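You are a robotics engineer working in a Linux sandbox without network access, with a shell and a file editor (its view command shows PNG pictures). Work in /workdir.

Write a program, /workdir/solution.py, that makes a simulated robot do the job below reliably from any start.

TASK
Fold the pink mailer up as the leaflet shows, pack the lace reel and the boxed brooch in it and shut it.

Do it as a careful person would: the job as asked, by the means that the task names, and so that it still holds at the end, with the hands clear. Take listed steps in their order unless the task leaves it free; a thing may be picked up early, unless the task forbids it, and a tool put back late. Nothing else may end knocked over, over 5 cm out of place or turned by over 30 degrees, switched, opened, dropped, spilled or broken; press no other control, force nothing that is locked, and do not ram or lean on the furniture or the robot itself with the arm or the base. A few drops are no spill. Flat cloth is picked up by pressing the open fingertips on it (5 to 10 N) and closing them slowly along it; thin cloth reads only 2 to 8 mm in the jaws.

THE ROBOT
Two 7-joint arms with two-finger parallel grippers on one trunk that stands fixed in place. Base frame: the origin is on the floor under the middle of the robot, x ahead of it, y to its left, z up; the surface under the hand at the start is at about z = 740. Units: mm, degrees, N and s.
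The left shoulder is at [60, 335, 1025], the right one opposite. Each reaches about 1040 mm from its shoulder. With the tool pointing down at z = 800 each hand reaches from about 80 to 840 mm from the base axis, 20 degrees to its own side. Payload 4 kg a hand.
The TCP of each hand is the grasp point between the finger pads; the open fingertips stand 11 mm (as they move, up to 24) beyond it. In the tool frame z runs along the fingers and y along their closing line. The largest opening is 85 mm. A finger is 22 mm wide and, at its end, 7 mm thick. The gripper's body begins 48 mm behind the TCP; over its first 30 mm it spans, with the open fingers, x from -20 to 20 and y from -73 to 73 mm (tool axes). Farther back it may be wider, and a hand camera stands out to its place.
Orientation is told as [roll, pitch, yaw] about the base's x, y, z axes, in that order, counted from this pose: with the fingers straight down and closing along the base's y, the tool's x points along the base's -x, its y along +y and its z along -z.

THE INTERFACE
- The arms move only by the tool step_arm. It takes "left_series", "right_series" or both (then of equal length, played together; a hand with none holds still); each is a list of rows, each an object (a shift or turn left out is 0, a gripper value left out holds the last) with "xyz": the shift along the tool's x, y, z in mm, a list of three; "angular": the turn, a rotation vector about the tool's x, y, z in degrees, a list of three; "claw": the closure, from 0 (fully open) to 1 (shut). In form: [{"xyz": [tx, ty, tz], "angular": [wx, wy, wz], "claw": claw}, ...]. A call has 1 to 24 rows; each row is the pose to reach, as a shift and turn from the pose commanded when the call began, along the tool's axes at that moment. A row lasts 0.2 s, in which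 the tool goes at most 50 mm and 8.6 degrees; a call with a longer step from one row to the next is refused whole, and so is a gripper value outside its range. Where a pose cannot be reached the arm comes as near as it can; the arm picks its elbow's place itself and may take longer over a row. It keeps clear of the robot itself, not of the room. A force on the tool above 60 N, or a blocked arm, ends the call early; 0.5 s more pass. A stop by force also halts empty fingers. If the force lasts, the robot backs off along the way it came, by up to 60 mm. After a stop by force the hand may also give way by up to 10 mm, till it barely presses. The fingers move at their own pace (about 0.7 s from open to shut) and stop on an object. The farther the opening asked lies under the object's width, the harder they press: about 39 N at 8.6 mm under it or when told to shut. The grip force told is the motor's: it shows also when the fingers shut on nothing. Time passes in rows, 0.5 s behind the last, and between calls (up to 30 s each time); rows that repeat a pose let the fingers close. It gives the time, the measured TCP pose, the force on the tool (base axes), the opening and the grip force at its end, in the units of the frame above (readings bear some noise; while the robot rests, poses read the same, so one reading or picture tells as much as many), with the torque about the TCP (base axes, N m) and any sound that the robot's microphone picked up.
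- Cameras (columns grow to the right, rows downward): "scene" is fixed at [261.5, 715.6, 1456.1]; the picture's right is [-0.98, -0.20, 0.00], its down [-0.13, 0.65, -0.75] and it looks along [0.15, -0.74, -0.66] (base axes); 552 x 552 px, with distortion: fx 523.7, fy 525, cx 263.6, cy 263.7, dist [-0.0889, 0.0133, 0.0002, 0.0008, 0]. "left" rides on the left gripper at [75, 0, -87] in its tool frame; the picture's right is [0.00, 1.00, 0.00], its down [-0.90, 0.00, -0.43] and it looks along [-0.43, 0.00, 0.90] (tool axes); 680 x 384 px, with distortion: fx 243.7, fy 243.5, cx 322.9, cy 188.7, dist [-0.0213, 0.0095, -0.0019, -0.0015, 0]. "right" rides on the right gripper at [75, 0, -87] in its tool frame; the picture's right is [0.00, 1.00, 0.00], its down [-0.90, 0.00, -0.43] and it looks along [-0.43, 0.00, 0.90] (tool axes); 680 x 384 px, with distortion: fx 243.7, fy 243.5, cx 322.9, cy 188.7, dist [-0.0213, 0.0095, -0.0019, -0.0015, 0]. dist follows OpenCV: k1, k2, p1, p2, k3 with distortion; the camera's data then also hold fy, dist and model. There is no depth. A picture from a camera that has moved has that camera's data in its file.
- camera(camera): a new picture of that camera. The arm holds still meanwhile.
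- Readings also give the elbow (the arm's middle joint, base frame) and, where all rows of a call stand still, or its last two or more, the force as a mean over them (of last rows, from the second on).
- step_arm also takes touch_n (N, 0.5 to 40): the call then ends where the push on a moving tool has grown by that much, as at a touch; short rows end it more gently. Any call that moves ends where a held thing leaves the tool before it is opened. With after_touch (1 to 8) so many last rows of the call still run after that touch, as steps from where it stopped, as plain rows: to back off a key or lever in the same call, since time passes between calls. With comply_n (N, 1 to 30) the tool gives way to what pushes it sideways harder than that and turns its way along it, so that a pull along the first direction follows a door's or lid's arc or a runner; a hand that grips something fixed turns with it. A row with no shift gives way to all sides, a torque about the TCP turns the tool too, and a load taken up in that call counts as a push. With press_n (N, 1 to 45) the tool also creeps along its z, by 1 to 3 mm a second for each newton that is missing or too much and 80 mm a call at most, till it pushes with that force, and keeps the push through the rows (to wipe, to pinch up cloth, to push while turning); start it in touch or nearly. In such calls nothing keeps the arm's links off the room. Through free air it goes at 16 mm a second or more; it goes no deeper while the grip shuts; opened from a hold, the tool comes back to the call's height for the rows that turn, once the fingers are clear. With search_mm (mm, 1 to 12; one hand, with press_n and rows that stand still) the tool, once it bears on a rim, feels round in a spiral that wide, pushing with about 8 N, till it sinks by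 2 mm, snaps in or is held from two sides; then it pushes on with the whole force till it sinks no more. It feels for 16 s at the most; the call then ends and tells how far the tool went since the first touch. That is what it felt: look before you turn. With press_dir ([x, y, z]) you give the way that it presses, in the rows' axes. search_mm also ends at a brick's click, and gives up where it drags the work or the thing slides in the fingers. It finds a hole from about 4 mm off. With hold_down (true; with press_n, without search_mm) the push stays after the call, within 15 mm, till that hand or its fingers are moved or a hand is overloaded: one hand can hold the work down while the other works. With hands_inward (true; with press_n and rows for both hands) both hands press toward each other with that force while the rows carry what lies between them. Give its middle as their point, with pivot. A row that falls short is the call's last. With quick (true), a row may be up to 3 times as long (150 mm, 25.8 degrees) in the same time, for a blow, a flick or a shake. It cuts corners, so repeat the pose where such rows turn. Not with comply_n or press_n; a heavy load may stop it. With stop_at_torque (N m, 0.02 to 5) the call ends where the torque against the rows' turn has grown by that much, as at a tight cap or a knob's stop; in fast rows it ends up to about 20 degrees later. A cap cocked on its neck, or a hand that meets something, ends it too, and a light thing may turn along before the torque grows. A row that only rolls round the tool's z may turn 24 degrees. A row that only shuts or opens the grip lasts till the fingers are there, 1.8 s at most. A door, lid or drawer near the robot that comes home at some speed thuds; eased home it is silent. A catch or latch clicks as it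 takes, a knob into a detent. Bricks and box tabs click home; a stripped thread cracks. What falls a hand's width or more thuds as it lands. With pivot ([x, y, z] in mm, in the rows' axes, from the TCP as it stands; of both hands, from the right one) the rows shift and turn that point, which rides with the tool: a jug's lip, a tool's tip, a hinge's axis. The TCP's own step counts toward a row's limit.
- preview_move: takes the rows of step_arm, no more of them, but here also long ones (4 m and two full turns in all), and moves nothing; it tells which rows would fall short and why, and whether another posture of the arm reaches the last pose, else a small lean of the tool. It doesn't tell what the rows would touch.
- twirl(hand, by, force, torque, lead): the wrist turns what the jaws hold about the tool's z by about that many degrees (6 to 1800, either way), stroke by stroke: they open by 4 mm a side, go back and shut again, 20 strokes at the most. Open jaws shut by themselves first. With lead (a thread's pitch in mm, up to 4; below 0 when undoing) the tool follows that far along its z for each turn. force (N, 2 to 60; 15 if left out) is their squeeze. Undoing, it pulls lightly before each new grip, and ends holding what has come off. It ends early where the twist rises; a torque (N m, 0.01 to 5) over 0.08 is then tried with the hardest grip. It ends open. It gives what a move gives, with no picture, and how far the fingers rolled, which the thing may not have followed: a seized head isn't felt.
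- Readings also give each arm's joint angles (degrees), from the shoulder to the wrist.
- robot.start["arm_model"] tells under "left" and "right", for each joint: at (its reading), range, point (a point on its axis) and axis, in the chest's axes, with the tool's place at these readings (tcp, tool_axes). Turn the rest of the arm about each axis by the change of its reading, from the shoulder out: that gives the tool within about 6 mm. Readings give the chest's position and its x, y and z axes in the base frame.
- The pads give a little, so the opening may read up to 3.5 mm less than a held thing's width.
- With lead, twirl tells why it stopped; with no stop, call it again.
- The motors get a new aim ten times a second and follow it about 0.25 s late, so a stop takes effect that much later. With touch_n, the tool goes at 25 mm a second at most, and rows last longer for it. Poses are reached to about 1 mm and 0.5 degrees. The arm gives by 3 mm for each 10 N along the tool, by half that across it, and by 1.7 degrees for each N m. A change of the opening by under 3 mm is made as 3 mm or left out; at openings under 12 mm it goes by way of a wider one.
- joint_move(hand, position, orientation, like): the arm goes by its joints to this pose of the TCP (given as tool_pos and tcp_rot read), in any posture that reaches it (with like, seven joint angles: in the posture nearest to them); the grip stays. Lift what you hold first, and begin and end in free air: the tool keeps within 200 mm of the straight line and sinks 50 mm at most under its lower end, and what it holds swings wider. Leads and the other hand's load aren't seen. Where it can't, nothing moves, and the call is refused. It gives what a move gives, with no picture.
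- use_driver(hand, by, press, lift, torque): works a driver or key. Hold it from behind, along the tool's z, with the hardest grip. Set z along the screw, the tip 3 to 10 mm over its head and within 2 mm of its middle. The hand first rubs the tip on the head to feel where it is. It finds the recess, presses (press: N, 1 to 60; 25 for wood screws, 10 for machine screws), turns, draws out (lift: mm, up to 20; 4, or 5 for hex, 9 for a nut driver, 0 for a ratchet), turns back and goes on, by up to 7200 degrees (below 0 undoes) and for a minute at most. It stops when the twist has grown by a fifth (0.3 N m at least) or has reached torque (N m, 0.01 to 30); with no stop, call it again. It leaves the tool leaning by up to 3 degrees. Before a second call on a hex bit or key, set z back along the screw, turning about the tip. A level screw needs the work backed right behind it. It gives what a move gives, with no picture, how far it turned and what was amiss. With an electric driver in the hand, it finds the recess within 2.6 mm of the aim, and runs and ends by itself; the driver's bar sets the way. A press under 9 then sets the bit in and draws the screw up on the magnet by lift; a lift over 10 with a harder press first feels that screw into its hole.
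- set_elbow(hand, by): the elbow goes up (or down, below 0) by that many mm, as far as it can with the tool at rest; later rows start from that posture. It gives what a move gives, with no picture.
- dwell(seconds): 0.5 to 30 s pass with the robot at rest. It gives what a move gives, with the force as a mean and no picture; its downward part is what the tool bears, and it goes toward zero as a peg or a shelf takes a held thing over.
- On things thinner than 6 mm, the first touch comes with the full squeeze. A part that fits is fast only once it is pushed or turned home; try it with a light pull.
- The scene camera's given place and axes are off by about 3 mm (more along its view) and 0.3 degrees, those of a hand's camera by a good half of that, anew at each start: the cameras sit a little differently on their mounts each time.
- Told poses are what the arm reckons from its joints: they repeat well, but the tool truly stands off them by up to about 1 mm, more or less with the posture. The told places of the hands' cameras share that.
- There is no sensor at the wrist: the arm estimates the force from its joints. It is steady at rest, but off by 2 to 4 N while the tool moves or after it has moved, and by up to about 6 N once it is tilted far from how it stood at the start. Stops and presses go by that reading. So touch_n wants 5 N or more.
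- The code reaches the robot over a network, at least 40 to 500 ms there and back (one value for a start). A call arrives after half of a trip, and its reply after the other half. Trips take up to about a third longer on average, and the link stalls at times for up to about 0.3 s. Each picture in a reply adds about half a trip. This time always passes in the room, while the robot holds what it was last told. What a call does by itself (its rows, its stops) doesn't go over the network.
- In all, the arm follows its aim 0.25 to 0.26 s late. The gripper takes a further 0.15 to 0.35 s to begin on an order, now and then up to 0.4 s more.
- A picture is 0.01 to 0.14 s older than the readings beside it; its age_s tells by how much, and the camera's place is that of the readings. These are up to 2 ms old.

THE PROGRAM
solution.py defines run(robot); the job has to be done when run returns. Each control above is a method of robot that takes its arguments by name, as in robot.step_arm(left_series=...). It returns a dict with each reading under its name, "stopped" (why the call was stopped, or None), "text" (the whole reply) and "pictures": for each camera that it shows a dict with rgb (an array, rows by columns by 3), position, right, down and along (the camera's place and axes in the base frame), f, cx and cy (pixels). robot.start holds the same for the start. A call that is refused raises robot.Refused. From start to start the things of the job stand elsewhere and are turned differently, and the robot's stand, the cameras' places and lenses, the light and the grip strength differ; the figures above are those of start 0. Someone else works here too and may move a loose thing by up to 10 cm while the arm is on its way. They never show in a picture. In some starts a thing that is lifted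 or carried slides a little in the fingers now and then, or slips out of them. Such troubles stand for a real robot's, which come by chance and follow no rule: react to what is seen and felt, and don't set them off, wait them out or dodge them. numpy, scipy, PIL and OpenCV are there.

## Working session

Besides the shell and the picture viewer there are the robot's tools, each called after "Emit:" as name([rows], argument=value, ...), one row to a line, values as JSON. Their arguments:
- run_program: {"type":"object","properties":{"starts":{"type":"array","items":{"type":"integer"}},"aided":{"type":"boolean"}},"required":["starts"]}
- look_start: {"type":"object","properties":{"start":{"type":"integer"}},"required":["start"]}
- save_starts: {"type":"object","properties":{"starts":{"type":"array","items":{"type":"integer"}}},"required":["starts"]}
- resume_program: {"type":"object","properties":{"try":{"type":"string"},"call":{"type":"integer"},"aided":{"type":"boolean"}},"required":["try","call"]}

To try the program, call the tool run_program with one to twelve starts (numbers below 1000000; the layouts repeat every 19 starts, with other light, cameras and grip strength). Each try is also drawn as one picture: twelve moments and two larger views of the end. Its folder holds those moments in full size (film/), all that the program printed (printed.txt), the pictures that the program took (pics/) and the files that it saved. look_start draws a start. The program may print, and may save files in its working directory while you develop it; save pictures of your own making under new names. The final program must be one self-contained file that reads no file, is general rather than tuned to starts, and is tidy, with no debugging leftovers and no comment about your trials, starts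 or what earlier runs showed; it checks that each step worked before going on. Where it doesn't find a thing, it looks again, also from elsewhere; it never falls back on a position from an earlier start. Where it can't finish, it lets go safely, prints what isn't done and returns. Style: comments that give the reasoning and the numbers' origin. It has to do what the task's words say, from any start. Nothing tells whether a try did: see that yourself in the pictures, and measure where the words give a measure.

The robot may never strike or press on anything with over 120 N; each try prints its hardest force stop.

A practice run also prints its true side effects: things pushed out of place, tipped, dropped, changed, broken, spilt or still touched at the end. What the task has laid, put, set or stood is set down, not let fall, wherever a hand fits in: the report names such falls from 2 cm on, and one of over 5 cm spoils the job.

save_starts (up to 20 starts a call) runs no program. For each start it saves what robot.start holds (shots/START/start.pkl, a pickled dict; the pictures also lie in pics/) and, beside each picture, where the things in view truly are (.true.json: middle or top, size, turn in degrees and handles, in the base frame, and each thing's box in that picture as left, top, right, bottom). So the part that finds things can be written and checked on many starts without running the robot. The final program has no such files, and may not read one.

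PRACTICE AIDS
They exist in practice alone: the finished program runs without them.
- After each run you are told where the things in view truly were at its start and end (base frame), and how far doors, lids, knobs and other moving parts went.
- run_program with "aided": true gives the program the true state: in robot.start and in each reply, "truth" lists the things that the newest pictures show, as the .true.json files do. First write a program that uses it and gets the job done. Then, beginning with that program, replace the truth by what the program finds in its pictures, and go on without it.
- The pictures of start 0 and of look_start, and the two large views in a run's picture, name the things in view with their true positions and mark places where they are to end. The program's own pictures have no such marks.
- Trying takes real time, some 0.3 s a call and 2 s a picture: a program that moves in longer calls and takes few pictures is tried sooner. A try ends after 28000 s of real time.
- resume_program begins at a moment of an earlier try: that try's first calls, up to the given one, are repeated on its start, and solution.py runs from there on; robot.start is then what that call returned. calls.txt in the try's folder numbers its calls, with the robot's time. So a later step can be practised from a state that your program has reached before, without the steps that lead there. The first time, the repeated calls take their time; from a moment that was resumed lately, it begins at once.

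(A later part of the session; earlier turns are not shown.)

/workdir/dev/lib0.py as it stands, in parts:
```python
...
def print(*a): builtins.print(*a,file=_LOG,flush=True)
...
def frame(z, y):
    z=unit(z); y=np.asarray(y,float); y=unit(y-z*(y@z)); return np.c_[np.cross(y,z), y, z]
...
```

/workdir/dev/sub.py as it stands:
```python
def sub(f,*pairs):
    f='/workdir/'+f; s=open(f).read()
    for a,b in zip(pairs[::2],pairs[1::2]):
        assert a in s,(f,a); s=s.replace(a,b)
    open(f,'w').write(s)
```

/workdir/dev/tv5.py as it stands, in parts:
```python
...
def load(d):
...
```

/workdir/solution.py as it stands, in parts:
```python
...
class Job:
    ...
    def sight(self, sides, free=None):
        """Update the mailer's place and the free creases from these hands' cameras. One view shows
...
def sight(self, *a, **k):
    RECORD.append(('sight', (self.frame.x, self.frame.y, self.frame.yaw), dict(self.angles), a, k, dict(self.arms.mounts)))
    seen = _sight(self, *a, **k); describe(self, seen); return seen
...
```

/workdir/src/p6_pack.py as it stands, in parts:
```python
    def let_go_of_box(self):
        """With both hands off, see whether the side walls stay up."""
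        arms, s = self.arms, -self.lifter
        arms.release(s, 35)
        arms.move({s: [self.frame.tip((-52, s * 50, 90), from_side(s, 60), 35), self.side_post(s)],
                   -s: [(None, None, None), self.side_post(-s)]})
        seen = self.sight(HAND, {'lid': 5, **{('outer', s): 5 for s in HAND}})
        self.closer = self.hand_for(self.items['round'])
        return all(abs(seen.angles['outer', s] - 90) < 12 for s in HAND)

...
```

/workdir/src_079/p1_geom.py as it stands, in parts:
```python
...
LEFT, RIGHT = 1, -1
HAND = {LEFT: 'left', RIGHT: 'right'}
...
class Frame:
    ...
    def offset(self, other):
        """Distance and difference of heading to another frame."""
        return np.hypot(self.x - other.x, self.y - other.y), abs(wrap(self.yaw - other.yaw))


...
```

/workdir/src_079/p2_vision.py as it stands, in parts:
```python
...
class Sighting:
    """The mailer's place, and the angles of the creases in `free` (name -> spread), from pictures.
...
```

```bash
cd /workdir && cat src/p2_vision.py
```

```text
# -------------------------------------------------------------------------------------------------
# Vision
# -------------------------------------------------------------------------------------------------

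class View:
    """A picture with its camera. Colours are judged against the green of the table top in the
    same picture, since exposure and colour cast differ between cameras."""

    def __init__(self, picture, mount=np.zeros(6)):
        self.told = (np.asarray(picture['position'], float),
                     np.array([picture[k] for k in ('right', 'down', 'along')], float))
        self.remount(mount)
        self.focal = vec(picture['f'], picture.get('fy', picture['f']))
        self.centre = vec(picture['cx'], picture['cy'])
        self.lens = picture.get('dist', np.zeros(5))
        self.rgb = cv2.GaussianBlur(np.asarray(picture['rgb'], np.float32), (0, 0), 0.7)
        red, self.green, blue = np.moveaxis(self.rgb, -1, 0)
        # The table is the greenest large thing in any view; the grippers are darker than 45.
        lit = self.green > min(45, np.median(self.green))
        ratio = red / (self.green + 1)
        table = np.median(self.rgb[lit & (ratio <= np.percentile(ratio[lit], 5) + 0.08)], 0) + 1
        # Zero on the table in light or shade, and linear in the pixel, so blur doesn't shift edges.
        self.red = red - self.green * float(table[0] / table[1])
        self.redness = self.red / (self.green + 10)
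        yellowness = (self.green * float(table[2] / table[1]) - blue) / (self.green + 10)
        # Redness is 0 +- 0.04 on the table, about 0.15 on white and 0.35 or more on the card (less
        # where red is overexposed). The wooden floor is as red as the card, but much yellower.
        self.table = (self.redness < 0.075) & (self.green > 0.33 * table[1])
        self.pink = ((self.redness > np.where(red > 240, 0.1, 0.22)) & (red > 0.4 * table[0])
                     & (yellowness < 0.1 * self.redness))

    def remount(self, mount):
        """Correct the told place by a shift along and a turn about the camera's own axes."""
        self.position = self.told[0] + mount[:3] @ self.told[1]
        self.axes = rx(mount[3]) @ ry(mount[4]) @ rz(mount[5]) @ self.told[1]

    def project(self, points):
        """Pixels of base-frame points; those behind the camera land far outside the picture."""
        p = (np.asarray(points, float) - self.position) @ self.axes.T
        x, y = np.moveaxis(p[..., :2] / np.maximum(p[..., 2:], 5.0), -1, 0)
        k1, k2, p1, p2, k3 = self.lens
        r2 = x * x + y * y
        near = np.minimum(1.0, 3.0 / (r2 + 1e-9))  # the lens model ends at the picture's corners
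        r2 = r2 * near
        radial = 1 + r2 * (k1 + r2 * (k2 + r2 * k3))
        u = x * radial + 2 * p1 * x * y * near + p2 * (r2 + 2 * x * x * near)
        v = y * radial + p1 * (r2 + 2 * y * y * near) + 2 * p2 * x * y * near
        return np.clip(np.stack([u, v], -1) * self.focal + self.centre, -8000, 8000)

    def sample(self, image, pixels):
        """The image at these pixels (a 2-d array of them); 0 outside the picture."""
        return cv2.remap(np.asarray(image, np.float32), pixels.astype(np.float32), None, cv2.INTER_LINEAR)

    def plan(self, image, x, y, z):
        """The image as it lies on the level plane at height z, at these grids of x and y."""
        return self.sample(image, self.project(np.dstack([x, y, np.full(x.shape, z)])))


def rings_of(pixels):
    """The rim's pixels, split into one ring for each face of each panel."""
    return np.split(pixels, np.cumsum([len(p) for _, p in RIMS])[:-1])


def cover(view, pixels, scale):
    """Mask of what the mailer with these rim pixels covers, at this scale of the picture."""
    mask = np.zeros([int(scale * n) for n in view.green.shape], np.uint8)
    rings = rings_of(pixels)
    for upper, lower in zip(rings[::2], rings[1::2]):
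        hull = cv2.convexHull(np.round(8 * scale * np.vstack([upper, lower])).astype(np.int32))
        cv2.fillConvexPoly(mask, hull, 1, shift=3)
    return mask


def silhouette(view, pixels):
    """Which of the rim's pixels lie on the mailer's silhouette, and their outward normals."""
    height, width = view.green.shape
    mask, rings = cover(view, pixels, 2), rings_of(pixels)  # twice as fine: an edge is 2 pixels wide
    tangent = np.vstack([np.roll(r, -1, 0) - np.roll(r, 1, 0) for r in rings])
    normal = tangent[:, ::-1] * (1, -1) / (np.linalg.norm(tangent, axis=1, keepdims=True) + 1e-9)
    steps = vec(-4, -0.8, 0.8, 4)[:, None]
    covered = view.sample(mask, 2 * (pixels[:, None] + steps * normal[:, None])) > 0.5
    flip = ~covered[:, :2].any(1) & covered[:, 2]
    edge = flip | ~covered[:, 2:].any(1) & covered[:, 1]
    edge &= (pixels > 4).all(1) & (pixels < (width - 5, height - 5)).all(1)
    normal[flip] *= -1
    return np.flatnonzero(edge), normal[edge]


def card_edges(view, pixels, normals, reach):
    """For each pixel, how far along its normal the nearest step from card to table lies (else nan)."""
    steps = np.arange(-reach - 3, reach + 3.01, 0.5)
    line = pixels[:, None] + steps[:, None] * normals[:, None]
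    red, pink, table = (view.sample(image, line) for image in (view.red, view.pink, view.table))
    # The step is where the profile crosses the mean of its values 2.5 pixels to either side.
    excess = red[:, 5:-5] - (red[:, :-10] + red[:, 10:]) / 2
    clean = (pink[:, :-10] > 0.5) & (table[:, 10:] > 0.5)
    crossing = clean[:, :-1] & (excess[:, :-1] >= 0) & (excess[:, 1:] < 0)
    where = steps[5:-6] + 0.5 * excess[:, :-1] / np.maximum(excess[:, :-1] - excess[:, 1:], 1e-6)
    where = np.where(crossing, where, np.inf)
    nearest = where[np.arange(len(where)), np.abs(where).argmin(1)]
    return np.where(np.isfinite(nearest), nearest, np.nan)


def fit_outline(views, draw, guess, spread, reaches=(14, 10, 7, 4, 3, 2, 2)):
    """Fit parameters so that the mailer's silhouette lies on the edges between card and table.

    draw(parameters) gives the rim's pixels in each view; guess and spread are the prior; reaches
    are the search widths in pixels. Returns parameters, their spread and the number of points hit.
    """
    prior, p = np.diag(1 / np.square(spread)), guess.copy()
    for reach in reaches:
        moved = [draw(p + step) for step in 0.1 * np.eye(len(p))]
        slopes, misses = [np.zeros((0, len(p)))], [np.zeros(0)]
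        for k, (view, pixels) in enumerate(zip(views, draw(p))):
            index, normals = silhouette(view, pixels)
            if len(index):
                misses.append(card_edges(view, pixels[index], normals, reach))
                slopes.append(np.stack([((m[k] - pixels)[index] * normals).sum(1) / 0.1 for m in moved], 1))
        slopes, misses = np.vstack(slopes), np.concatenate(misses)
        slopes, misses = slopes[~np.isnan(misses)], misses[~np.isnan(misses)]
        step = np.zeros(len(p))
        for _ in range(6):  # Cauchy weights; neighbours on an edge count as a quarter each
            weight = 0.25 / (1 + ((misses - slopes @ step) / (0.3 * reach)) ** 2)
            information = slopes.T @ (weight[:, None] * slopes) + prior
            step = np.linalg.solve(information, slopes.T @ (weight * misses) + prior @ (guess - p))
        p += step
    return p, np.sqrt(np.diag(np.linalg.inv(information))), int((np.abs(misses - slopes @ step) < 1).sum())


def fit_area(views, draw, guess, spread):
    """Rough fit from far off: step each parameter while the mailer covers more card and less table."""
    evidence = [1.0 * view.pink - view.table for view in views]

    def score(p):  # a step of one spread has to win 30 pixels
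        covered = sum(e[cover(view, pixels, 1) > 0].sum() for e, view, pixels in zip(evidence, views, draw(p)))
        return covered - 30 * np.abs((p - guess) / spread).sum()

    p, best = guess, score(guess)
    for size in (4, 2, 1, 0.5):
        before = -np.inf
        while best > before:
            before = best
            for step in size * np.diag(spread):
                best, p = max((best, p), *((score(q), q) for q in (p + step, p - step)), key=lambda c: c[0])
    return p


class Sighting:
    """The mailer's place, and the angles of the creases in `free` (name -> spread), from pictures.
    `sway` is the spread of its place beforehand."""

    def __init__(self, views, frame, angles, free=None, sway=6):
        free = free or {}

        def draw(p):
            points = rim_points(Frame(*p[:3]), {**angles, **dict(zip(free, p[3:]))})
            return [view.project(points) for view in views]

        spread = vec(sway, sway, sway / 2, *free.values())
        rough = fit_area(views, draw, vec(frame.x, frame.y, frame.yaw, *(angles.get(n, 0) for n in free)), spread)
        p, spread, self.support = fit_outline(views, draw, rough, spread)
        self.frame = Frame(*p[:3])
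        self.angles = {**angles, **dict(zip(free, p[3:]))}
        self.spread = dict(zip(['x', 'y', 'yaw', *free], spread))


def calibrate(views, frame):
    """The hand cameras' mounts and the flat blank's place, from views (side -> list) taken with
    different turns of the wrists: a mount's error turns with the wrist, and the blank stays."""
    def mounts(p):
        return {LEFT: p[3:9], RIGHT: p[9:15]}

    def draw(p):
        points = rim_points(Frame(*p[:3]), {})
        for s in HAND:
            for view in views[s]:
                view.remount(mounts(p)[s])
        return [view.project(points) for s in HAND for view in views[s]]

    mount_spread = [2.0] * 3 + [0.2] * 3  # as the robot's description gives it
    p, _, support = fit_outline([view for s in HAND for view in views[s]], draw,
                                vec(frame.x, frame.y, frame.yaw, *[0] * 12), vec(10, 10, 5, *2 * mount_spread))
    return mounts(p), Frame(*p[:3]), support


def table_grid(step):
    """x and y of a grid over all of the table that the hands can reach."""
    return np.meshgrid(np.arange(100, 900, step), np.arange(-700, 700, step), indexing='ij')


def find_blank(views):
    """Rough place of the flat blank: its outline is matched with a plan of card against table."""
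    step, half = 5.0, 62
    x, y = table_grid(step)
    plan = np.clip(sum(v.plan(1.0 * v.pink - v.table, x, y, TABLE_Z + CARD) for v in views), -1, 1)
    plan = np.pad(plan, half)
    best = (-np.inf, None)
    for yaw in range(0, 360, 4):
        shape = np.zeros((2 * half + 1, 2 * half + 1), np.float32)
        for _, _, _, outline in PATTERN.values():
            corners = np.array(outline, float) @ rz(yaw)[:2, :2].T / step + half
            cv2.fillConvexPoly(shape, np.round(8 * corners[:, ::-1]).astype(np.int32), 1, shift=3)
        shape = 2 * shape - cv2.dilate(shape, np.ones((11, 11)))  # card +1, a band round it -1
        score = cv2.matchTemplate(plan, shape, cv2.TM_CCORR) / np.abs(shape).sum()
        cell = np.unravel_index(score.argmax(), score.shape)
        if score[cell] > best[0]:
            best = (score[cell], Frame(x[cell], y[cell], wrap(yaw)))
    return best[1] if best[0] > 0.5 else None


def find_table_edge(views):
    """x of the table's near edge as a line (slope, intercept) over y, from views straight above it."""
    x, y = table_grid(2.0)
    found = []
    for view in views:
        top = view.plan(view.table, x, y, TABLE_Z) > 0.5
        # Pieces of the table are large; stray greenish spots on the floor or the stand are not.
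        _, labels, stats, _ = cv2.connectedComponentsWithStats(
            cv2.morphologyEx(top.astype(np.uint8), cv2.MORPH_OPEN, np.ones((7, 7))))
        top = (labels > 0) & (stats[labels, cv2.CC_STAT_AREA] > 6000)
        beyond = view.plan(~view.pink, x, y, TABLE_Z) > 0.5  # in view, and not the card's overhang
        found += [(y[i, j], x[i, j]) for j, i in enumerate(top.argmax(0))
                  if i >= 8 and beyond[i - 8:i - 2, j].all() and abs(y[i, j] - view.position[1]) < 350]
    if len(found) < 80:
        return None
    y, x = np.array(found).T
    near = np.abs(x - np.percentile(x, 30)) < 20
    for width in (10, 5, 3):
        line = np.polyfit(y[near], x[near], 1)
        near = np.abs(np.polyval(line, y) - x) < width
        if near.sum() < 80:
            return None
    return line


ITEM_WIDTH, ITEM_HEIGHT = 54.0, 18.0  # both the reel and the brooch's box
ITEM_SCORE = 0.55                     # their outlines score 0.65 to 0.9, anything else under 0.45


def fit_item(view, x, y, z, shape, reach=14):
    """(score, Frame) of the 'round' or 'square' top at height z near x, y. Both tops are lighter
    than their sides, the table and the card; a score of 1 is a strong step all round."""
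    margin = reach + 42
    gx, gy = np.meshgrid(x + np.arange(-margin, margin + 1), y + np.arange(-margin, margin + 1), indexing='ij')
    light = np.log(cv2.GaussianBlur(view.plan(view.green, gx, gy, z), (0, 0), 0.8) + 10)
    slope = np.stack(np.gradient(light))
    slope /= np.linalg.norm(slope, axis=0) + 0.02  # so that a shadow's edge can't outweigh the rest
    if shape == 'round':
        normals = np.c_[cos(np.arange(0, 360, 5)), sin(np.arange(0, 360, 5))]
        points, yaws = ITEM_WIDTH / 2 * normals, [0]
    else:
        normals = np.repeat([(1, 0), (0, 1), (-1, 0), (0, -1)], 18, 0)
        points = ITEM_WIDTH / 2 * normals + np.tile(np.linspace(-24, 24, 18), 4)[:, None] * normals[:, ::-1]
        yaws = range(-45, 45, 2)
    best = (-1.0, None)
    for yaw in yaws:
        turn = rz(yaw)[:2, :2].T
        corners = np.round(points @ turn).astype(int) + 42
        score = sum(-np.tensordot(n, slope[:, i:i + 2 * reach + 1, j:j + 2 * reach + 1], 1)
                    for (i, j), n in zip(corners, normals @ turn)) / len(points)
        i, j = np.unravel_index(score.argmax(), score.shape)
        if score[i, j] > best[0]:
            best = (score[i, j], Frame(x + i - reach, y + j - reach, yaw))
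    return best


def find_rose(view, item):
    """x and y of the rose on this thing's top; the origin if there is none. Unlike the outline, it
    shows in the hand's shade too. It covers 75 mm2 or more, with a redness of 0.5 or more."""
    x, y = np.meshgrid(item.x + np.arange(-22, 23), item.y + np.arange(-22, 23))
    red = view.plan(np.clip(view.redness, 0, 0.9) * (view.green > 15), x, y, TABLE_Z + ITEM_HEIGHT)
    rose = red > max(0.3, 0.7 * np.percentile(red, 99))
    return vec(x[rose].mean(), y[rose].mean()) if rose.sum() > 20 else vec(0, 0)


def find_items(views):
    """shape -> Frame of the reel and the brooch's box where they lie on the table. Both bear a
    small rose, and unlike the leaflet's drawings they have bare table round them."""
    def ring(inner, outer):
        radius = np.hypot(*np.mgrid[-outer:outer + 1:2, -outer:outer + 1:2])
        inside = (radius >= inner) & (radius <= outer)
        return inside / inside.sum()

    x, y = table_grid(2.0)
    z = TABLE_Z + ITEM_HEIGHT
    best = {}
    for view in views:
        red = view.plan(np.clip(view.redness, 0, 0.8) * (view.green > 45), x, y, z)
        rose = cv2.filter2D(red, -1, ring(0, 4)) - cv2.filter2D(red, -1, ring(14, 18))
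        bare = cv2.filter2D(view.plan(view.table, x, y, z), -1, ring(44, 60))
        card = cv2.filter2D(view.plan(view.pink, x, y, z), -1, ring(34, 40))
        peak = (rose > 0.1) & (rose == cv2.dilate(rose, np.ones((21, 21))))
        for i, j in np.argwhere(peak & (bare > 0.3) & (card < 0.3)):
            score, place, shape = max(((*fit_item(view, x[i, j], y[i, j], z, shape), shape)
                                       for shape in ('round', 'square')), key=lambda fit: fit[0])
            if score > best.get(shape, (ITEM_SCORE,))[0]:
                best[shape] = (score, place)
    return {shape: place for shape, (_, place) in best.items()}
```

```bash
cd /workdir && cat src/p4_job.py; cat dev/tv5.py; ls runs | tail -5
```

```text
# -------------------------------------------------------------------------------------------------
# The job
#
# A crease of this card gives at about 0.16 N m. Let go, it keeps 0.52 of the angle that it was bent
# to, or 0.59 if it was held there for a few seconds; friction lets it rest up to 14 degrees lower.
# So flaps that have to stay square by themselves are bent to 160 or 170 degrees. The mailer weighs
# next to nothing: one hand always holds it down while the other folds.
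# Places are in the mailer's frame, and come from its pattern and the size of the fingers.
# -------------------------------------------------------------------------------------------------

UP = (0, 0, 1)
# Joint angles for a hand from above and from the side: the elbow is up and a little inward, and the
# wrist is bent backward. Bent forward, the last joint's stop would force the elbow out to the wall.
POSTURE_ABOVE = (44, 26, 41, 85, 162, -93, 0)
POSTURE_SIDE = (5, 46, 40, 115, 108, -84, -13)
# For a hand close in front of the robot, with the wrist bent forward: that keeps the elbow off the mast.
POSTURE_NEAR = (25, 20, -40, 110, 15, 65, 110)
ROOM = (258, 705)   # wanted range of wrist_room: the elbow's range less a margin
SURVEY = ((400, 200), (520, 330), (340, 300), (560, 150))  # x and y of the posts to search from
PIVOT = 45          # x of the centre of the smallest circle round the blank (radius 235)
OVERHANG_X = 87     # base's middle behind the table's edge: the front wall overhangs by 26 mm
# The robot's plate is level with the table and ends at x = 163. No hand fits between it and an edge
# nearer than NEAREST_EDGE; the blank then stays on the top, with room for a finger before it.
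NEAREST_EDGE, FLUSH_X = 215, 143
# Rise, roll and swing of a hand that holds the back wall down: 13 mm clear of the upright base.
BEHIND = (45, 0, 40)
ITEM_NAME = {'round': 'lace reel', 'square': 'boxed brooch'}
# x and |y| at which the things are set down, side by side. The lid's wings hang down beside them at
# |y| = 60. The jaws round the brooch need room, so they hold it ahead of the reel, at GRIP_X from its
# middle. Being let go from a tilt, both end about 3 mm farther inward.
SLOT = {'round': (20, 29), 'square': (-10, 35)}
GRIP_X = {'round': 0, 'square': -11}
# The open hand's outermost points from the TCP: fingertips, links, camera and the block behind it.
HAND_CORNERS = np.array([(0, y * s, z) for s in HAND for y, z in ((50, 10), (73, -25), (73, -60))]
                        + [(70, 0, -85), (102, 0, -100), (-55, 0, -100)], float)


class Job:
    """The steps. Each returns whether its check shows that it worked."""

    def __init__(self, robot):
        self.arms = Arms(robot)
        self.start_views = [View(picture) for picture in robot.start['pictures'].values()]
        self.frame = None      # the mailer's place
        self.angles = {}       # its creases, as last seen or expected
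        self.edge = None       # the table's near edge
        self.overhang = True   # whether there is room for the blank to overhang it
        self.items = {}        # shape -> Frame
        self.lifter = RIGHT    # the hand that lifts the front edge; the other one holds
        self.closer = LEFT     # the hand that swings the lid

    # -- Postures ---------------------------------------------------------------------------------

    def side_post(self, s):
        """Waypoint from which this hand's camera sees the whole mailer."""
        return self.frame.tip((-10, s * 215, 100), from_side(s, 40, 0, -8))

    def bend_wrist(self, s, posture, axes=DOWN):
        """Take up this posture if the wrist is bent the other way. The hand swings wide and may sink
        by 50 mm, so that is done high above the upright lid; and elsewhere if the robot finds no way."""
        arms, z = self.arms, TABLE_Z + 315
        if arms.joints(s)[5] * posture[5] > 0:
            return
        near = vec(*self.frame.point((0, s * 150, 0))[:2], z) if self.frame else vec(400, arms.pose(s)[0][1], z)
        posts = [near] + [vec(x, s * y, z) for x, y in SURVEY]
        for start, end in zip([near] + posts, posts):
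            arms.move({s: [(start, None, None)]})
            arms.take_posture(s, end, axes, posture)
            if arms.joints(s)[5] * posture[5] > 0:
                return
        raise Failed('the %s wrist could not be turned over' % HAND[s])

    def mind_wrist(self, s):
        """An upright hand is nearly in line with its forearm, and may have come out bent forward."""
        self.bend_wrist(s, POSTURE_SIDE, from_side(s, 60, 45))

    def mind_elbow(self, s):
        """At the side post, take up the posture again if the elbow has wandered off."""
        if np.abs(np.subtract(self.arms.joints(s), POSTURE_SIDE))[[2, 5]].max() > 18:
            self.arms.take_posture(s, *self.side_post(s)[:2], POSTURE_SIDE)

    # -- Looking ----------------------------------------------------------------------------------

    def sight(self, sides, free=None):
        """Update the mailer's place and the free creases from these hands' cameras. One view shows
        about 100 points of its outline. With too few, or few for a mailer that seems to have been
        moved, the hands look again from higher up."""
        arms, guess = self.arms, self.frame
        for look in range(3):
            if look:
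                arms.move({s: [(arms.aim[s][0] + vec(0, 0, 50), None, None)] for s in sides})
            seen = Sighting([arms.view(s) for s in sides], guess, self.angles, free)
            if seen.support >= (40 if seen.frame.offset(self.frame)[0] < 15 else 80):
                self.frame, self.angles = seen.frame, seen.angles
                return seen
            guess = seen.frame
        raise Failed('the mailer is not to be seen')

    def sight_creases(self, s, free):
        """Update only the creases, where the mailer is held and too little of it shows to place it by."""
        self.angles = Sighting([self.arms.view(s)], self.frame, self.angles, free, sway=1.5).angles
        return self.angles

    def look_down(self, x, y, middle=0):
        """Both cameras' views from high up, y to either side of the middle. With the hands pitched
        back, they look almost straight down and see the table's edge too."""
        arms, axes, z = self.arms, ry(18) @ DOWN, TABLE_Z + 290
        for s in HAND:
            self.bend_wrist(s, POSTURE_ABOVE, axes)
        arms.move({s: [(vec(*arms.aim[s][0][:2], z), None, 85), (vec(x, middle + s * y, z), axes, 85)] for s in HAND})
        return [arms.view(s) for s in HAND]

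    def survey(self):
        """Find the blank, the table's edge and the two things."""
        views, blank = list(self.start_views), None
        for x, y in SURVEY:
            above = self.look_down(x, y)
            views += above
            blank = find_blank(above) or find_blank(views)
            self.edge = find_table_edge(above) if self.edge is None else self.edge
            self.items = {**self.items, **find_items(above)}
            if len(self.items) < 2:
                self.items = {**find_items(self.start_views), **self.items}
            if blank and self.edge is not None and len(self.items) == 2:
                self.frame = Sighting(above, blank, {}).frame
                return True
        raise Failed('the blank, the table edge, the reel or the brooch was not found')

    # -- Bringing the blank to the table's edge ---------------------------------------------------

    @staticmethod
    def corner(frame, sx, sy, clearance, z):
        """Waypoint with the upright fingertips in the notch between an ear and a side wall."""
        axes = frame.axes.T @ DOWN
        half = (TIP_CORNERS[::2] @ axes.T).max(0)
        return frame.tip((sx * (53 + half[0] + clearance), sy * (128 + half[1] + clearance), z), axes)

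    def plan_stroke(self, goal):
        """(corners by side, frames to pass) of the stroke that turns the blank nearest to the goal.

        Two fingers in opposite notches cage the blank. It is first slid to where it can turn
        clear of the things and with both fingers over the table, and then turned."""
        yaw = wrap(self.frame.yaw - goal.yaw)
        # The blank's circle and half a thing's diagonal make 275 mm.
        x = np.polyval(self.edge, goal.y) + 160
        places = [place for place in (Frame(x, goal.y + y, goal.yaw) for y in (0, 35, -35))
                  if place.y == goal.y or all(place.offset(item)[0] > 275 for item in self.items.values())]

        def between(a, b):
            count = int(max(a.offset(b)[0] / 22, a.offset(b)[1] / 6)) + 1
            return [Frame(a.x + f * (b.x - a.x), a.y + f * (b.y - a.y), a.yaw + f * wrap(b.yaw - a.yaw))
                    .shifted(-PIVOT, 0) for f in np.arange(1, count + 1) / count]

        def possible(corners, frames):
            for frame in frames:
                at = {s: self.corner(frame, *corners[s], 1.5, 0) for s in HAND}
                if at[LEFT][0][1] - at[RIGHT][0][1] < 70 or not all(  # the arms must not cross
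                        ROOM[0] < wrist_room(s, at[s]) < ROOM[1]
                        and at[s][0][0] > np.polyval(self.edge, at[s][0][1]) + 8 for s in HAND):
                    return False
            return True

        start = self.frame.shifted(PIVOT, 0)
        for left in np.linspace(0, yaw, int(abs(yaw) / 3) + 2)[:-1]:
            for place in places:
                via = place.shifted(0, 0, yaw) if abs(yaw) > 12 else start
                end = place.shifted(0, 0, left) if left else goal.shifted(PIVOT, 0)
                frames = between(start, via) + between(via, end)
                for sx, sy in ((-self.lifter, 1), (self.lifter, 1), (1, -1), (-1, -1)):
                    corners = {LEFT: (sx, sy), RIGHT: (-sx, -sy)}
                    if possible(corners, [self.frame] + frames):
                        return corners, frames
        raise Failed('the hands cannot reach round the blank')

    def sight_blank(self):
        """Look at the flat blank with both cameras. Returns the views; None if it had to be searched
        for. They show over 110 points of its outline even before the cameras are calibrated."""
        views = {s: self.arms.view(s) for s in HAND}
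        both = list(views.values())
        guesses = [self.frame] + [frame for frame in [find_blank(both)] if frame]
        seen = max((Sighting(both, frame, {}) for frame in guesses), key=lambda seen: seen.support)
        if seen.support < 70:
            self.survey()
            return None
        self.frame = seen.frame
        return views

    def move_apart(self, goals):
        """Both hands to these waypoints, passing each other 220 mm apart: the wrists touch at 125."""
        def spread(at):
            more = max(220 - (at[LEFT][0][1] - at[RIGHT][0][1]), 0) / 2
            return {s: (at[s][0] + vec(0, s * more, 0), at[s][1], 0) for s in HAND}

        stops = spread(self.arms.aim), spread(goals), goals
        self.arms.move({s: [stop[s] for stop in stops] for s in HAND})

    def place_blank(self):
        """Slide the blank between the two things and square to the table's edge. Where there is room
        its front wall overhangs, since card this thin is hard to get hold of on the bare top."""
        arms = self.arms
        ys = np.arange(-200, 201, 2.0)  # far from both things, but near the robot's middle
        room = np.min([np.abs(ys - item.y) for item in self.items.values()], 0)
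        y = ys[np.argmax(np.minimum(room, 320) - 0.2 * np.abs(ys))]
        self.lifter = RIGHT if y > 0 else LEFT  # the far hand, which has room for its wrist
        edge = np.polyval(self.edge, y)
        self.overhang = edge > NEAREST_EDGE
        goal = Frame(edge + (OVERHANG_X if self.overhang else FLUSH_X), y, -np.degrees(np.arctan(self.edge[0])))
        # The cage leaves the blank a play of 7 mm and 4 degrees. As a rule it trails on the far side,
        # so the fingers aim short; if it ends too near, they aim that much farther out.
        beyond = -6
        for _ in range(8):
            before, (corners, _) = self.frame, self.plan_stroke(goal.shifted(beyond, 0))
            self.move_apart({s: self.corner(before, *corners[s], 9, 110) for s in HAND})
            if not self.sight_blank() or self.frame.offset(before)[0] > 15 or self.frame.offset(before)[1] > 6:
                continue
            planned, (corners, frames) = corners, self.plan_stroke(goal.shifted(beyond, 0))
            if corners != planned:
                self.move_apart({s: self.corner(self.frame, *corners[s], 9, 110) for s in HAND})
            stops = [(self.frame, 9, 60), (self.frame, 9, 8), (self.frame, 9, -0.5), (self.frame, 5, -0.5),
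                     (self.frame, 1.5, -0.5), *[(frame, 1.5, -0.5) for frame in frames],
                     (frames[-1], 1.5, -0.5), (frames[-1], 9, 0), (frames[-1], 9, 30), (frames[-1], 9, 120)]
            arms.move({s: [self.corner(f, *corners[s], clearance, z) for f, clearance, z in stops] for s in HAND})
            self.frame = frames[-1]
            views = self.sight_blank()
            x, y, _ = goal.local(self.frame.origin)
            if views and abs(x) < 20 and abs(y) < 15 and self.frame.offset(goal)[1] < 7:
                if abs(x) < 8:
                    return self.calibrate_cameras(views)
                beyond = max(beyond - x, -6)
        raise Failed('the blank could not be brought to the table edge')

    def calibrate_cameras(self, views):
        """The folds need the mailer's place to about 1.5 mm; a camera's mount alone is off by more."""
        arms = self.arms
        arms.move({s: [self.frame.tip((20, s * 170, 130), from_side(s, 50))] for s in HAND})
        mounts, frame, support = calibrate({s: [views[s], arms.view(s)] for s in HAND}, self.frame)
        if support < 400:  # of about 750: it has been moved between the views
            self.survey()
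            return False
        arms.mounts, self.frame = mounts, frame
        return True
import glob,json,pickle,time,sys
from PIL import Image
exec(''.join(open(f).read() for f in sorted(glob.glob('/workdir/src/p*.py'))))
np.set_printoptions(suppress=True,precision=1,linewidth=220)
def load(d):
    R=pickle.load(open(d+'/record.pkl','rb')); files=sorted(f for f in glob.glob(d+'/pics/*.png') if not f.split('/')[-1].startswith('000'))
    out=[];k=0;cur=None
    for r in R:
        if r[0]=='sight': cur=dict(frame=Frame(*r[1]),angles=r[2],sides=list(r[3][0]),free=r[3][1] if len(r[3])>1 else None,mounts=r[5],views=[]); out.append(cur); continue
        f=files[k]; k+=1; assert r[1] in f
        if cur and len(cur['views'])<len(cur['sides']):
            pic=json.load(open(f[:-4]+'.json')); pic['rgb']=np.array(Image.open(f).convert('RGB'))
            cur['views'].append(View(pic,cur['mounts'][LEFT if r[1]=='left' else RIGHT]))
    return out
if __name__=='__main__':
  rng=np.random.default_rng(0)
  for d in sorted(glob.glob('/workdir/runs/070_*')):
    S=load(d)
    for i,one in ((0,False),(6,False),(7,False),(7,True)):
        c=S[i]; V=c['views'][:1] if one else c['views']; ref=Sighting(V,c['frame'],c['angles'],c['free']); txt=''
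        for r,a in ((40,0),(70,0),(100,0),(100,15)):
            t=rng.uniform(0,360); g=c['frame'].shifted(r*cos(t),r*sin(t),a)
            s1=Sighting(V,g,c['angles'],c['free'])
            s2=Sighting(V,Sighting(V,g,c['angles'],sway=24).frame,c['angles'],c['free'])
            txt+='  %d: %.0f/%d %.0f/%d'%(r,s1.frame.offset(ref.frame)[0],s1.support,s2.frame.offset(ref.frame)[0],s2.support)
        print(d[-7:],i,one,ref.support,txt,flush=True)
081_start66
081_start68
081_start69
082_start69
083_start69
```

```bash
cd /workdir && ls runs/*/record.pkl | wc -l && cat > dev/tv_lg.py <<'EOF'
import sys; sys.argv=['x']
src=open('/workdir/dev/tv5.py').read().split("if __name__")[0]
exec(src)
for d in sorted(glob.glob('/workdir/runs/08[01]_*'))+sorted(glob.glob('/workdir/runs/07[5-8]_*')):
    try: S=load(d)
    except Exception as e: continue
    for c in S:
        if c['free'] and ('outer',LEFT) in c['free'] and ('outer',RIGHT) in c['free'] and len(c['views'])==2:
            txt=''
            for a0,sp in ((90,5),(65,10),(55,10)):
                A=dict(c['angles']); A.update({('outer',s):a0 for s in HAND})
                s1=Sighting(c['views'],c['frame'],A,{'lid':5,**{('outer',s):sp for s in HAND}})
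                txt+='   %d: %.1f %.1f (%d) %.1f'%(a0,s1.angles['outer',1],s1.angles['outer',-1],s1.support,s1.frame.offset(c['frame'])[0])
            print(d[-11:],txt,flush=True)
EOF
python dev/tv_lg.py
```

```text
59
080_start51    90: 89.0 89.4 (177) 1.8   65: 89.0 89.4 (171) 1.8   55: 89.0 89.4 (171) 1.8
080_start59    90: 89.2 88.6 (193) 3.0   65: 89.2 88.1 (196) 3.0   55: 89.2 88.1 (196) 3.0
081_start48    90: 87.9 89.6 (162) 1.2   65: 87.6 89.6 (163) 1.1   55: 87.6 89.6 (163) 1.1
081_start53    90: 86.5 89.8 (143) 1.4   65: 86.3 89.7 (143) 1.4   55: 86.3 89.7 (143) 1.4
081_start57    90: 89.4 89.3 (197) 2.3   65: 89.5 89.1 (194) 2.3   55: 89.5 89.1 (194) 2.3
081_start58    90: 89.0 90.0 (208) 1.7   65: 88.8 90.2 (199) 1.7   55: 88.8 90.2 (199) 1.7
081_start62    90: 89.9 90.5 (181) 2.9   65: 89.7 90.5 (185) 2.9   55: 89.7 90.5 (185) 2.9
081_start66    90: 88.5 88.9 (200) 1.7   65: 88.6 88.6 (206) 1.7   55: 88.6 88.6 (206) 1.7
081_start68    90: 87.9 89.4 (161) 2.7   65: 87.5 89.3 (162) 2.8   55: 87.5 89.3 (162) 2.8
081_start69    90: 89.6 88.6 (192) 2.1   65: 89.5 88.4 (192) 2.1   55: 89.5 88.4 (192) 2.1
```

```bash
cd /workdir && sed -i "s#sorted(glob.glob('/workdir/runs/08\[01\]_\*'))+sorted(glob.glob('/workdir/runs/07\[5-8\]_\*'))#sorted(glob.glob('/workdir/runs/0[67]*_*'))#" dev/tv_lg.py && python dev/tv_lg.py
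```

```text
/061_start3    90: 88.7 90.1 (198) 1.3   65: 88.6 90.2 (194) 1.3   55: 88.6 90.2 (194) 1.3
/061_start4    90: 89.9 89.5 (199) 1.7   65: 89.8 89.3 (194) 1.7   55: 89.8 89.3 (194) 1.7
062_start19    90: 89.3 89.6 (190) 4.0   65: 87.4 89.2 (206) 4.0   55: 87.4 89.2 (206) 4.0
062_start28    90: 87.7 88.6 (208) 1.2   65: 87.8 88.5 (211) 1.2   55: 87.8 88.5 (211) 1.2
062_start33    90: 89.5 88.9 (207) 2.1   65: 89.5 88.9 (205) 2.1   55: 89.5 88.9 (205) 2.1
065_start17    90: 89.7 89.7 (187) 1.6   65: 89.4 90.4 (184) 1.6   55: 89.4 90.4 (184) 1.6
065_start20    90: 89.0 89.8 (177) 2.2   65: 90.3 89.7 (181) 2.3   55: 90.3 89.7 (181) 2.3
065_start24    90: 89.0 90.0 (184) 1.9   65: 88.6 89.9 (186) 1.8   55: 88.6 89.9 (186) 1.8
065_start31    90: 88.4 88.8 (196) 0.9   65: 88.4 88.7 (198) 0.9   55: 88.4 88.7 (198) 0.9
/066_start6    90: 89.0 90.0 (136) 1.4   65: 88.8 89.9 (140) 1.4   55: 88.8 89.9 (140) 1.4
/066_start8    90: 89.4 90.6 (168) 2.3   65: 90.0 90.2 (172) 2.3   55: 90.0 90.2 (172) 2.3
069_start10    90: 88.2 89.7 (186) 2.7   65: 88.2 90.0 (189) 2.7   55: 88.2 90.0 (189) 2.7
069_start13    90: 91.5 89.8 (140) 4.3   65: 91.9 89.5 (139) 4.3   55: 91.9 89.5 (139) 4.3
/069_start2    90: 89.8 88.9 (199) 3.7   65: 89.9 88.7 (205) 3.7   55: 89.9 88.7 (205) 3.7
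070_start10    90: 88.0 90.1 (196) 2.2   65: 87.5 90.1 (197) 2.2   55: 87.5 90.1 (197) 2.2
070_start15    90: 89.4 88.6 (175) 2.2   65: 89.1 88.7 (178) 2.2   55: 89.1 88.7 (178) 2.2
070_start16    90: 89.3 89.9 (213) 4.0   65: 89.2 90.6 (212) 4.0   55: 89.2 90.6 (212) 4.0
/070_start7    90: 88.4 88.9 (188) 1.1   65: 88.5 88.6 (188) 1.1   55: 88.5 88.6 (188) 1.1
074_start42    90: 88.9 89.5 (168) 0.6   65: 88.6 89.6 (173) 0.6   55: 88.6 89.6 (173) 0.6
```

```bash
cd /workdir && python - <<'EOF'
exec(open('dev/sub.py').read())
sub('src/p6_pack.py','''        """With both hands off, see whether the side walls stay up."""''','''        """With both hands off, see whether the side walls stay up. The fit starts from walls that
        have sprung halfway out, since upright ones fit inside any outline."""''',
"""        seen = self.sight(HAND, {'lid': 5, **{('outer', s): 5 for s in HAND}})
""","""        self.angles.update({('outer', s): 65 for s in HAND})
        seen = self.sight(HAND, {'lid': 5, **{('outer', s): 10 for s in HAND}})
""")
EOF
sed -n 1,14p src/p6_pack.py; timeout 500 python dev/fake.py | tail -8; python dev/build.py final; awk 'length>120' solution.py | wc -l; wc -l solution.py; grep -n -i "truth\|debug\|open(\|pickle\|harness" solution.py; python -m pyflakes solution.py 2>&1 | head; cp solution.py cand_084.py; rm -rf src_084; cp -r src src_084
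```

```text
    def let_go_of_box(self):
        """With both hands off, see whether the side walls stay up. The fit starts from walls that
        have sprung halfway out, since upright ones fit inside any outline."""
        arms, s = self.arms, -self.lifter
        arms.release(s, 35)
        arms.move({s: [self.frame.tip((-52, s * 50, 90), from_side(s, 60), 35), self.side_post(s)],
                   -s: [(None, None, None), self.side_post(-s)]})
        self.angles.update({('outer', s): 65 for s in HAND})
        seen = self.sight(HAND, {'lid': 5, **{('outer', s): 10 for s in HAND}})
        self.closer = self.hand_for(self.items['round'])
        return all(abs(seen.angles['outer', s] - 90) < 12 for s in HAND)

    # -- Packing ----------------------------------------------------------------------------------
11 edge 330 y0 93 lifter -1 closer 1 t374 !let_go_of_box !shut_lid crease_ba:r fold_fron:r! pack_reel:l! | second_roll r: mast136
12 edge 280 y0 -80 lifter 1 closer 1 t374 !let_go_of_box !shut_lid crease_ba:l fold_fron:l! pack_reel:l! | second_roll l: mast111 | let_go_of_box l: mast120 | hold_lid r: lim[6] | second_wing r: lim[6]
13 edge 330 y0 12 lifter 1 closer 1 t373 !let_go_of_box !shut_lid crease_ba:l fold_fron:l! pack_reel:l! | second_roll l: mast139
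14 edge 380 y0 -11 lifter -1 closer 1 t358 !let_go_of_box !shut_lid crease_ba:r fold_fron:r! | second_roll ARMS138 | let_go_of_box ARMS148 | tuck_in l: lim[6] | shut_lid l: lim[6]
15 edge 330 y0 -109 lifter 1 closer 1 t358 !let_go_of_box !shut_lid crease_ba:l fold_fron:l! | second_roll l: mast119 | let_go_of_box l: mast129 | pack_reel l: mast110 | hold_lid r: lim[6] | second_wing r: lim[6] | tuck_in l: lim[6] | shut_lid l: lim[6]
16 edge 230 y0 75 lifter -1 closer 1 t358 !let_go_of_box !shut_lid crease_ba:r fold_fron:r! | second_roll ARMS149 | pack_reel l: mast82 lim[4] | first_wing l: lim[6] | tuck_in l: lim[6] | shut_lid l: lim[6]
17 edge 230 y0 -170 lifter 1 closer 1 t374 !let_go_of_box !shut_lid crease_ba:l fold_fron:l! pack_reel:l! | hold_back_wall r: lim[4] | second_roll l: mast113 | let_go_of_box l: mast121 | hold_lid r: lim[6] | second_wing r: lim[6]
18 edge 280 y0 60 lifter 1 closer 1 t373 !let_go_of_box !shut_lid crease_ba:l fold_fron:l! pack_reel:l! | second_roll ARMS144
0
1554 solution.py
python3.13: No module named pyflakes
```

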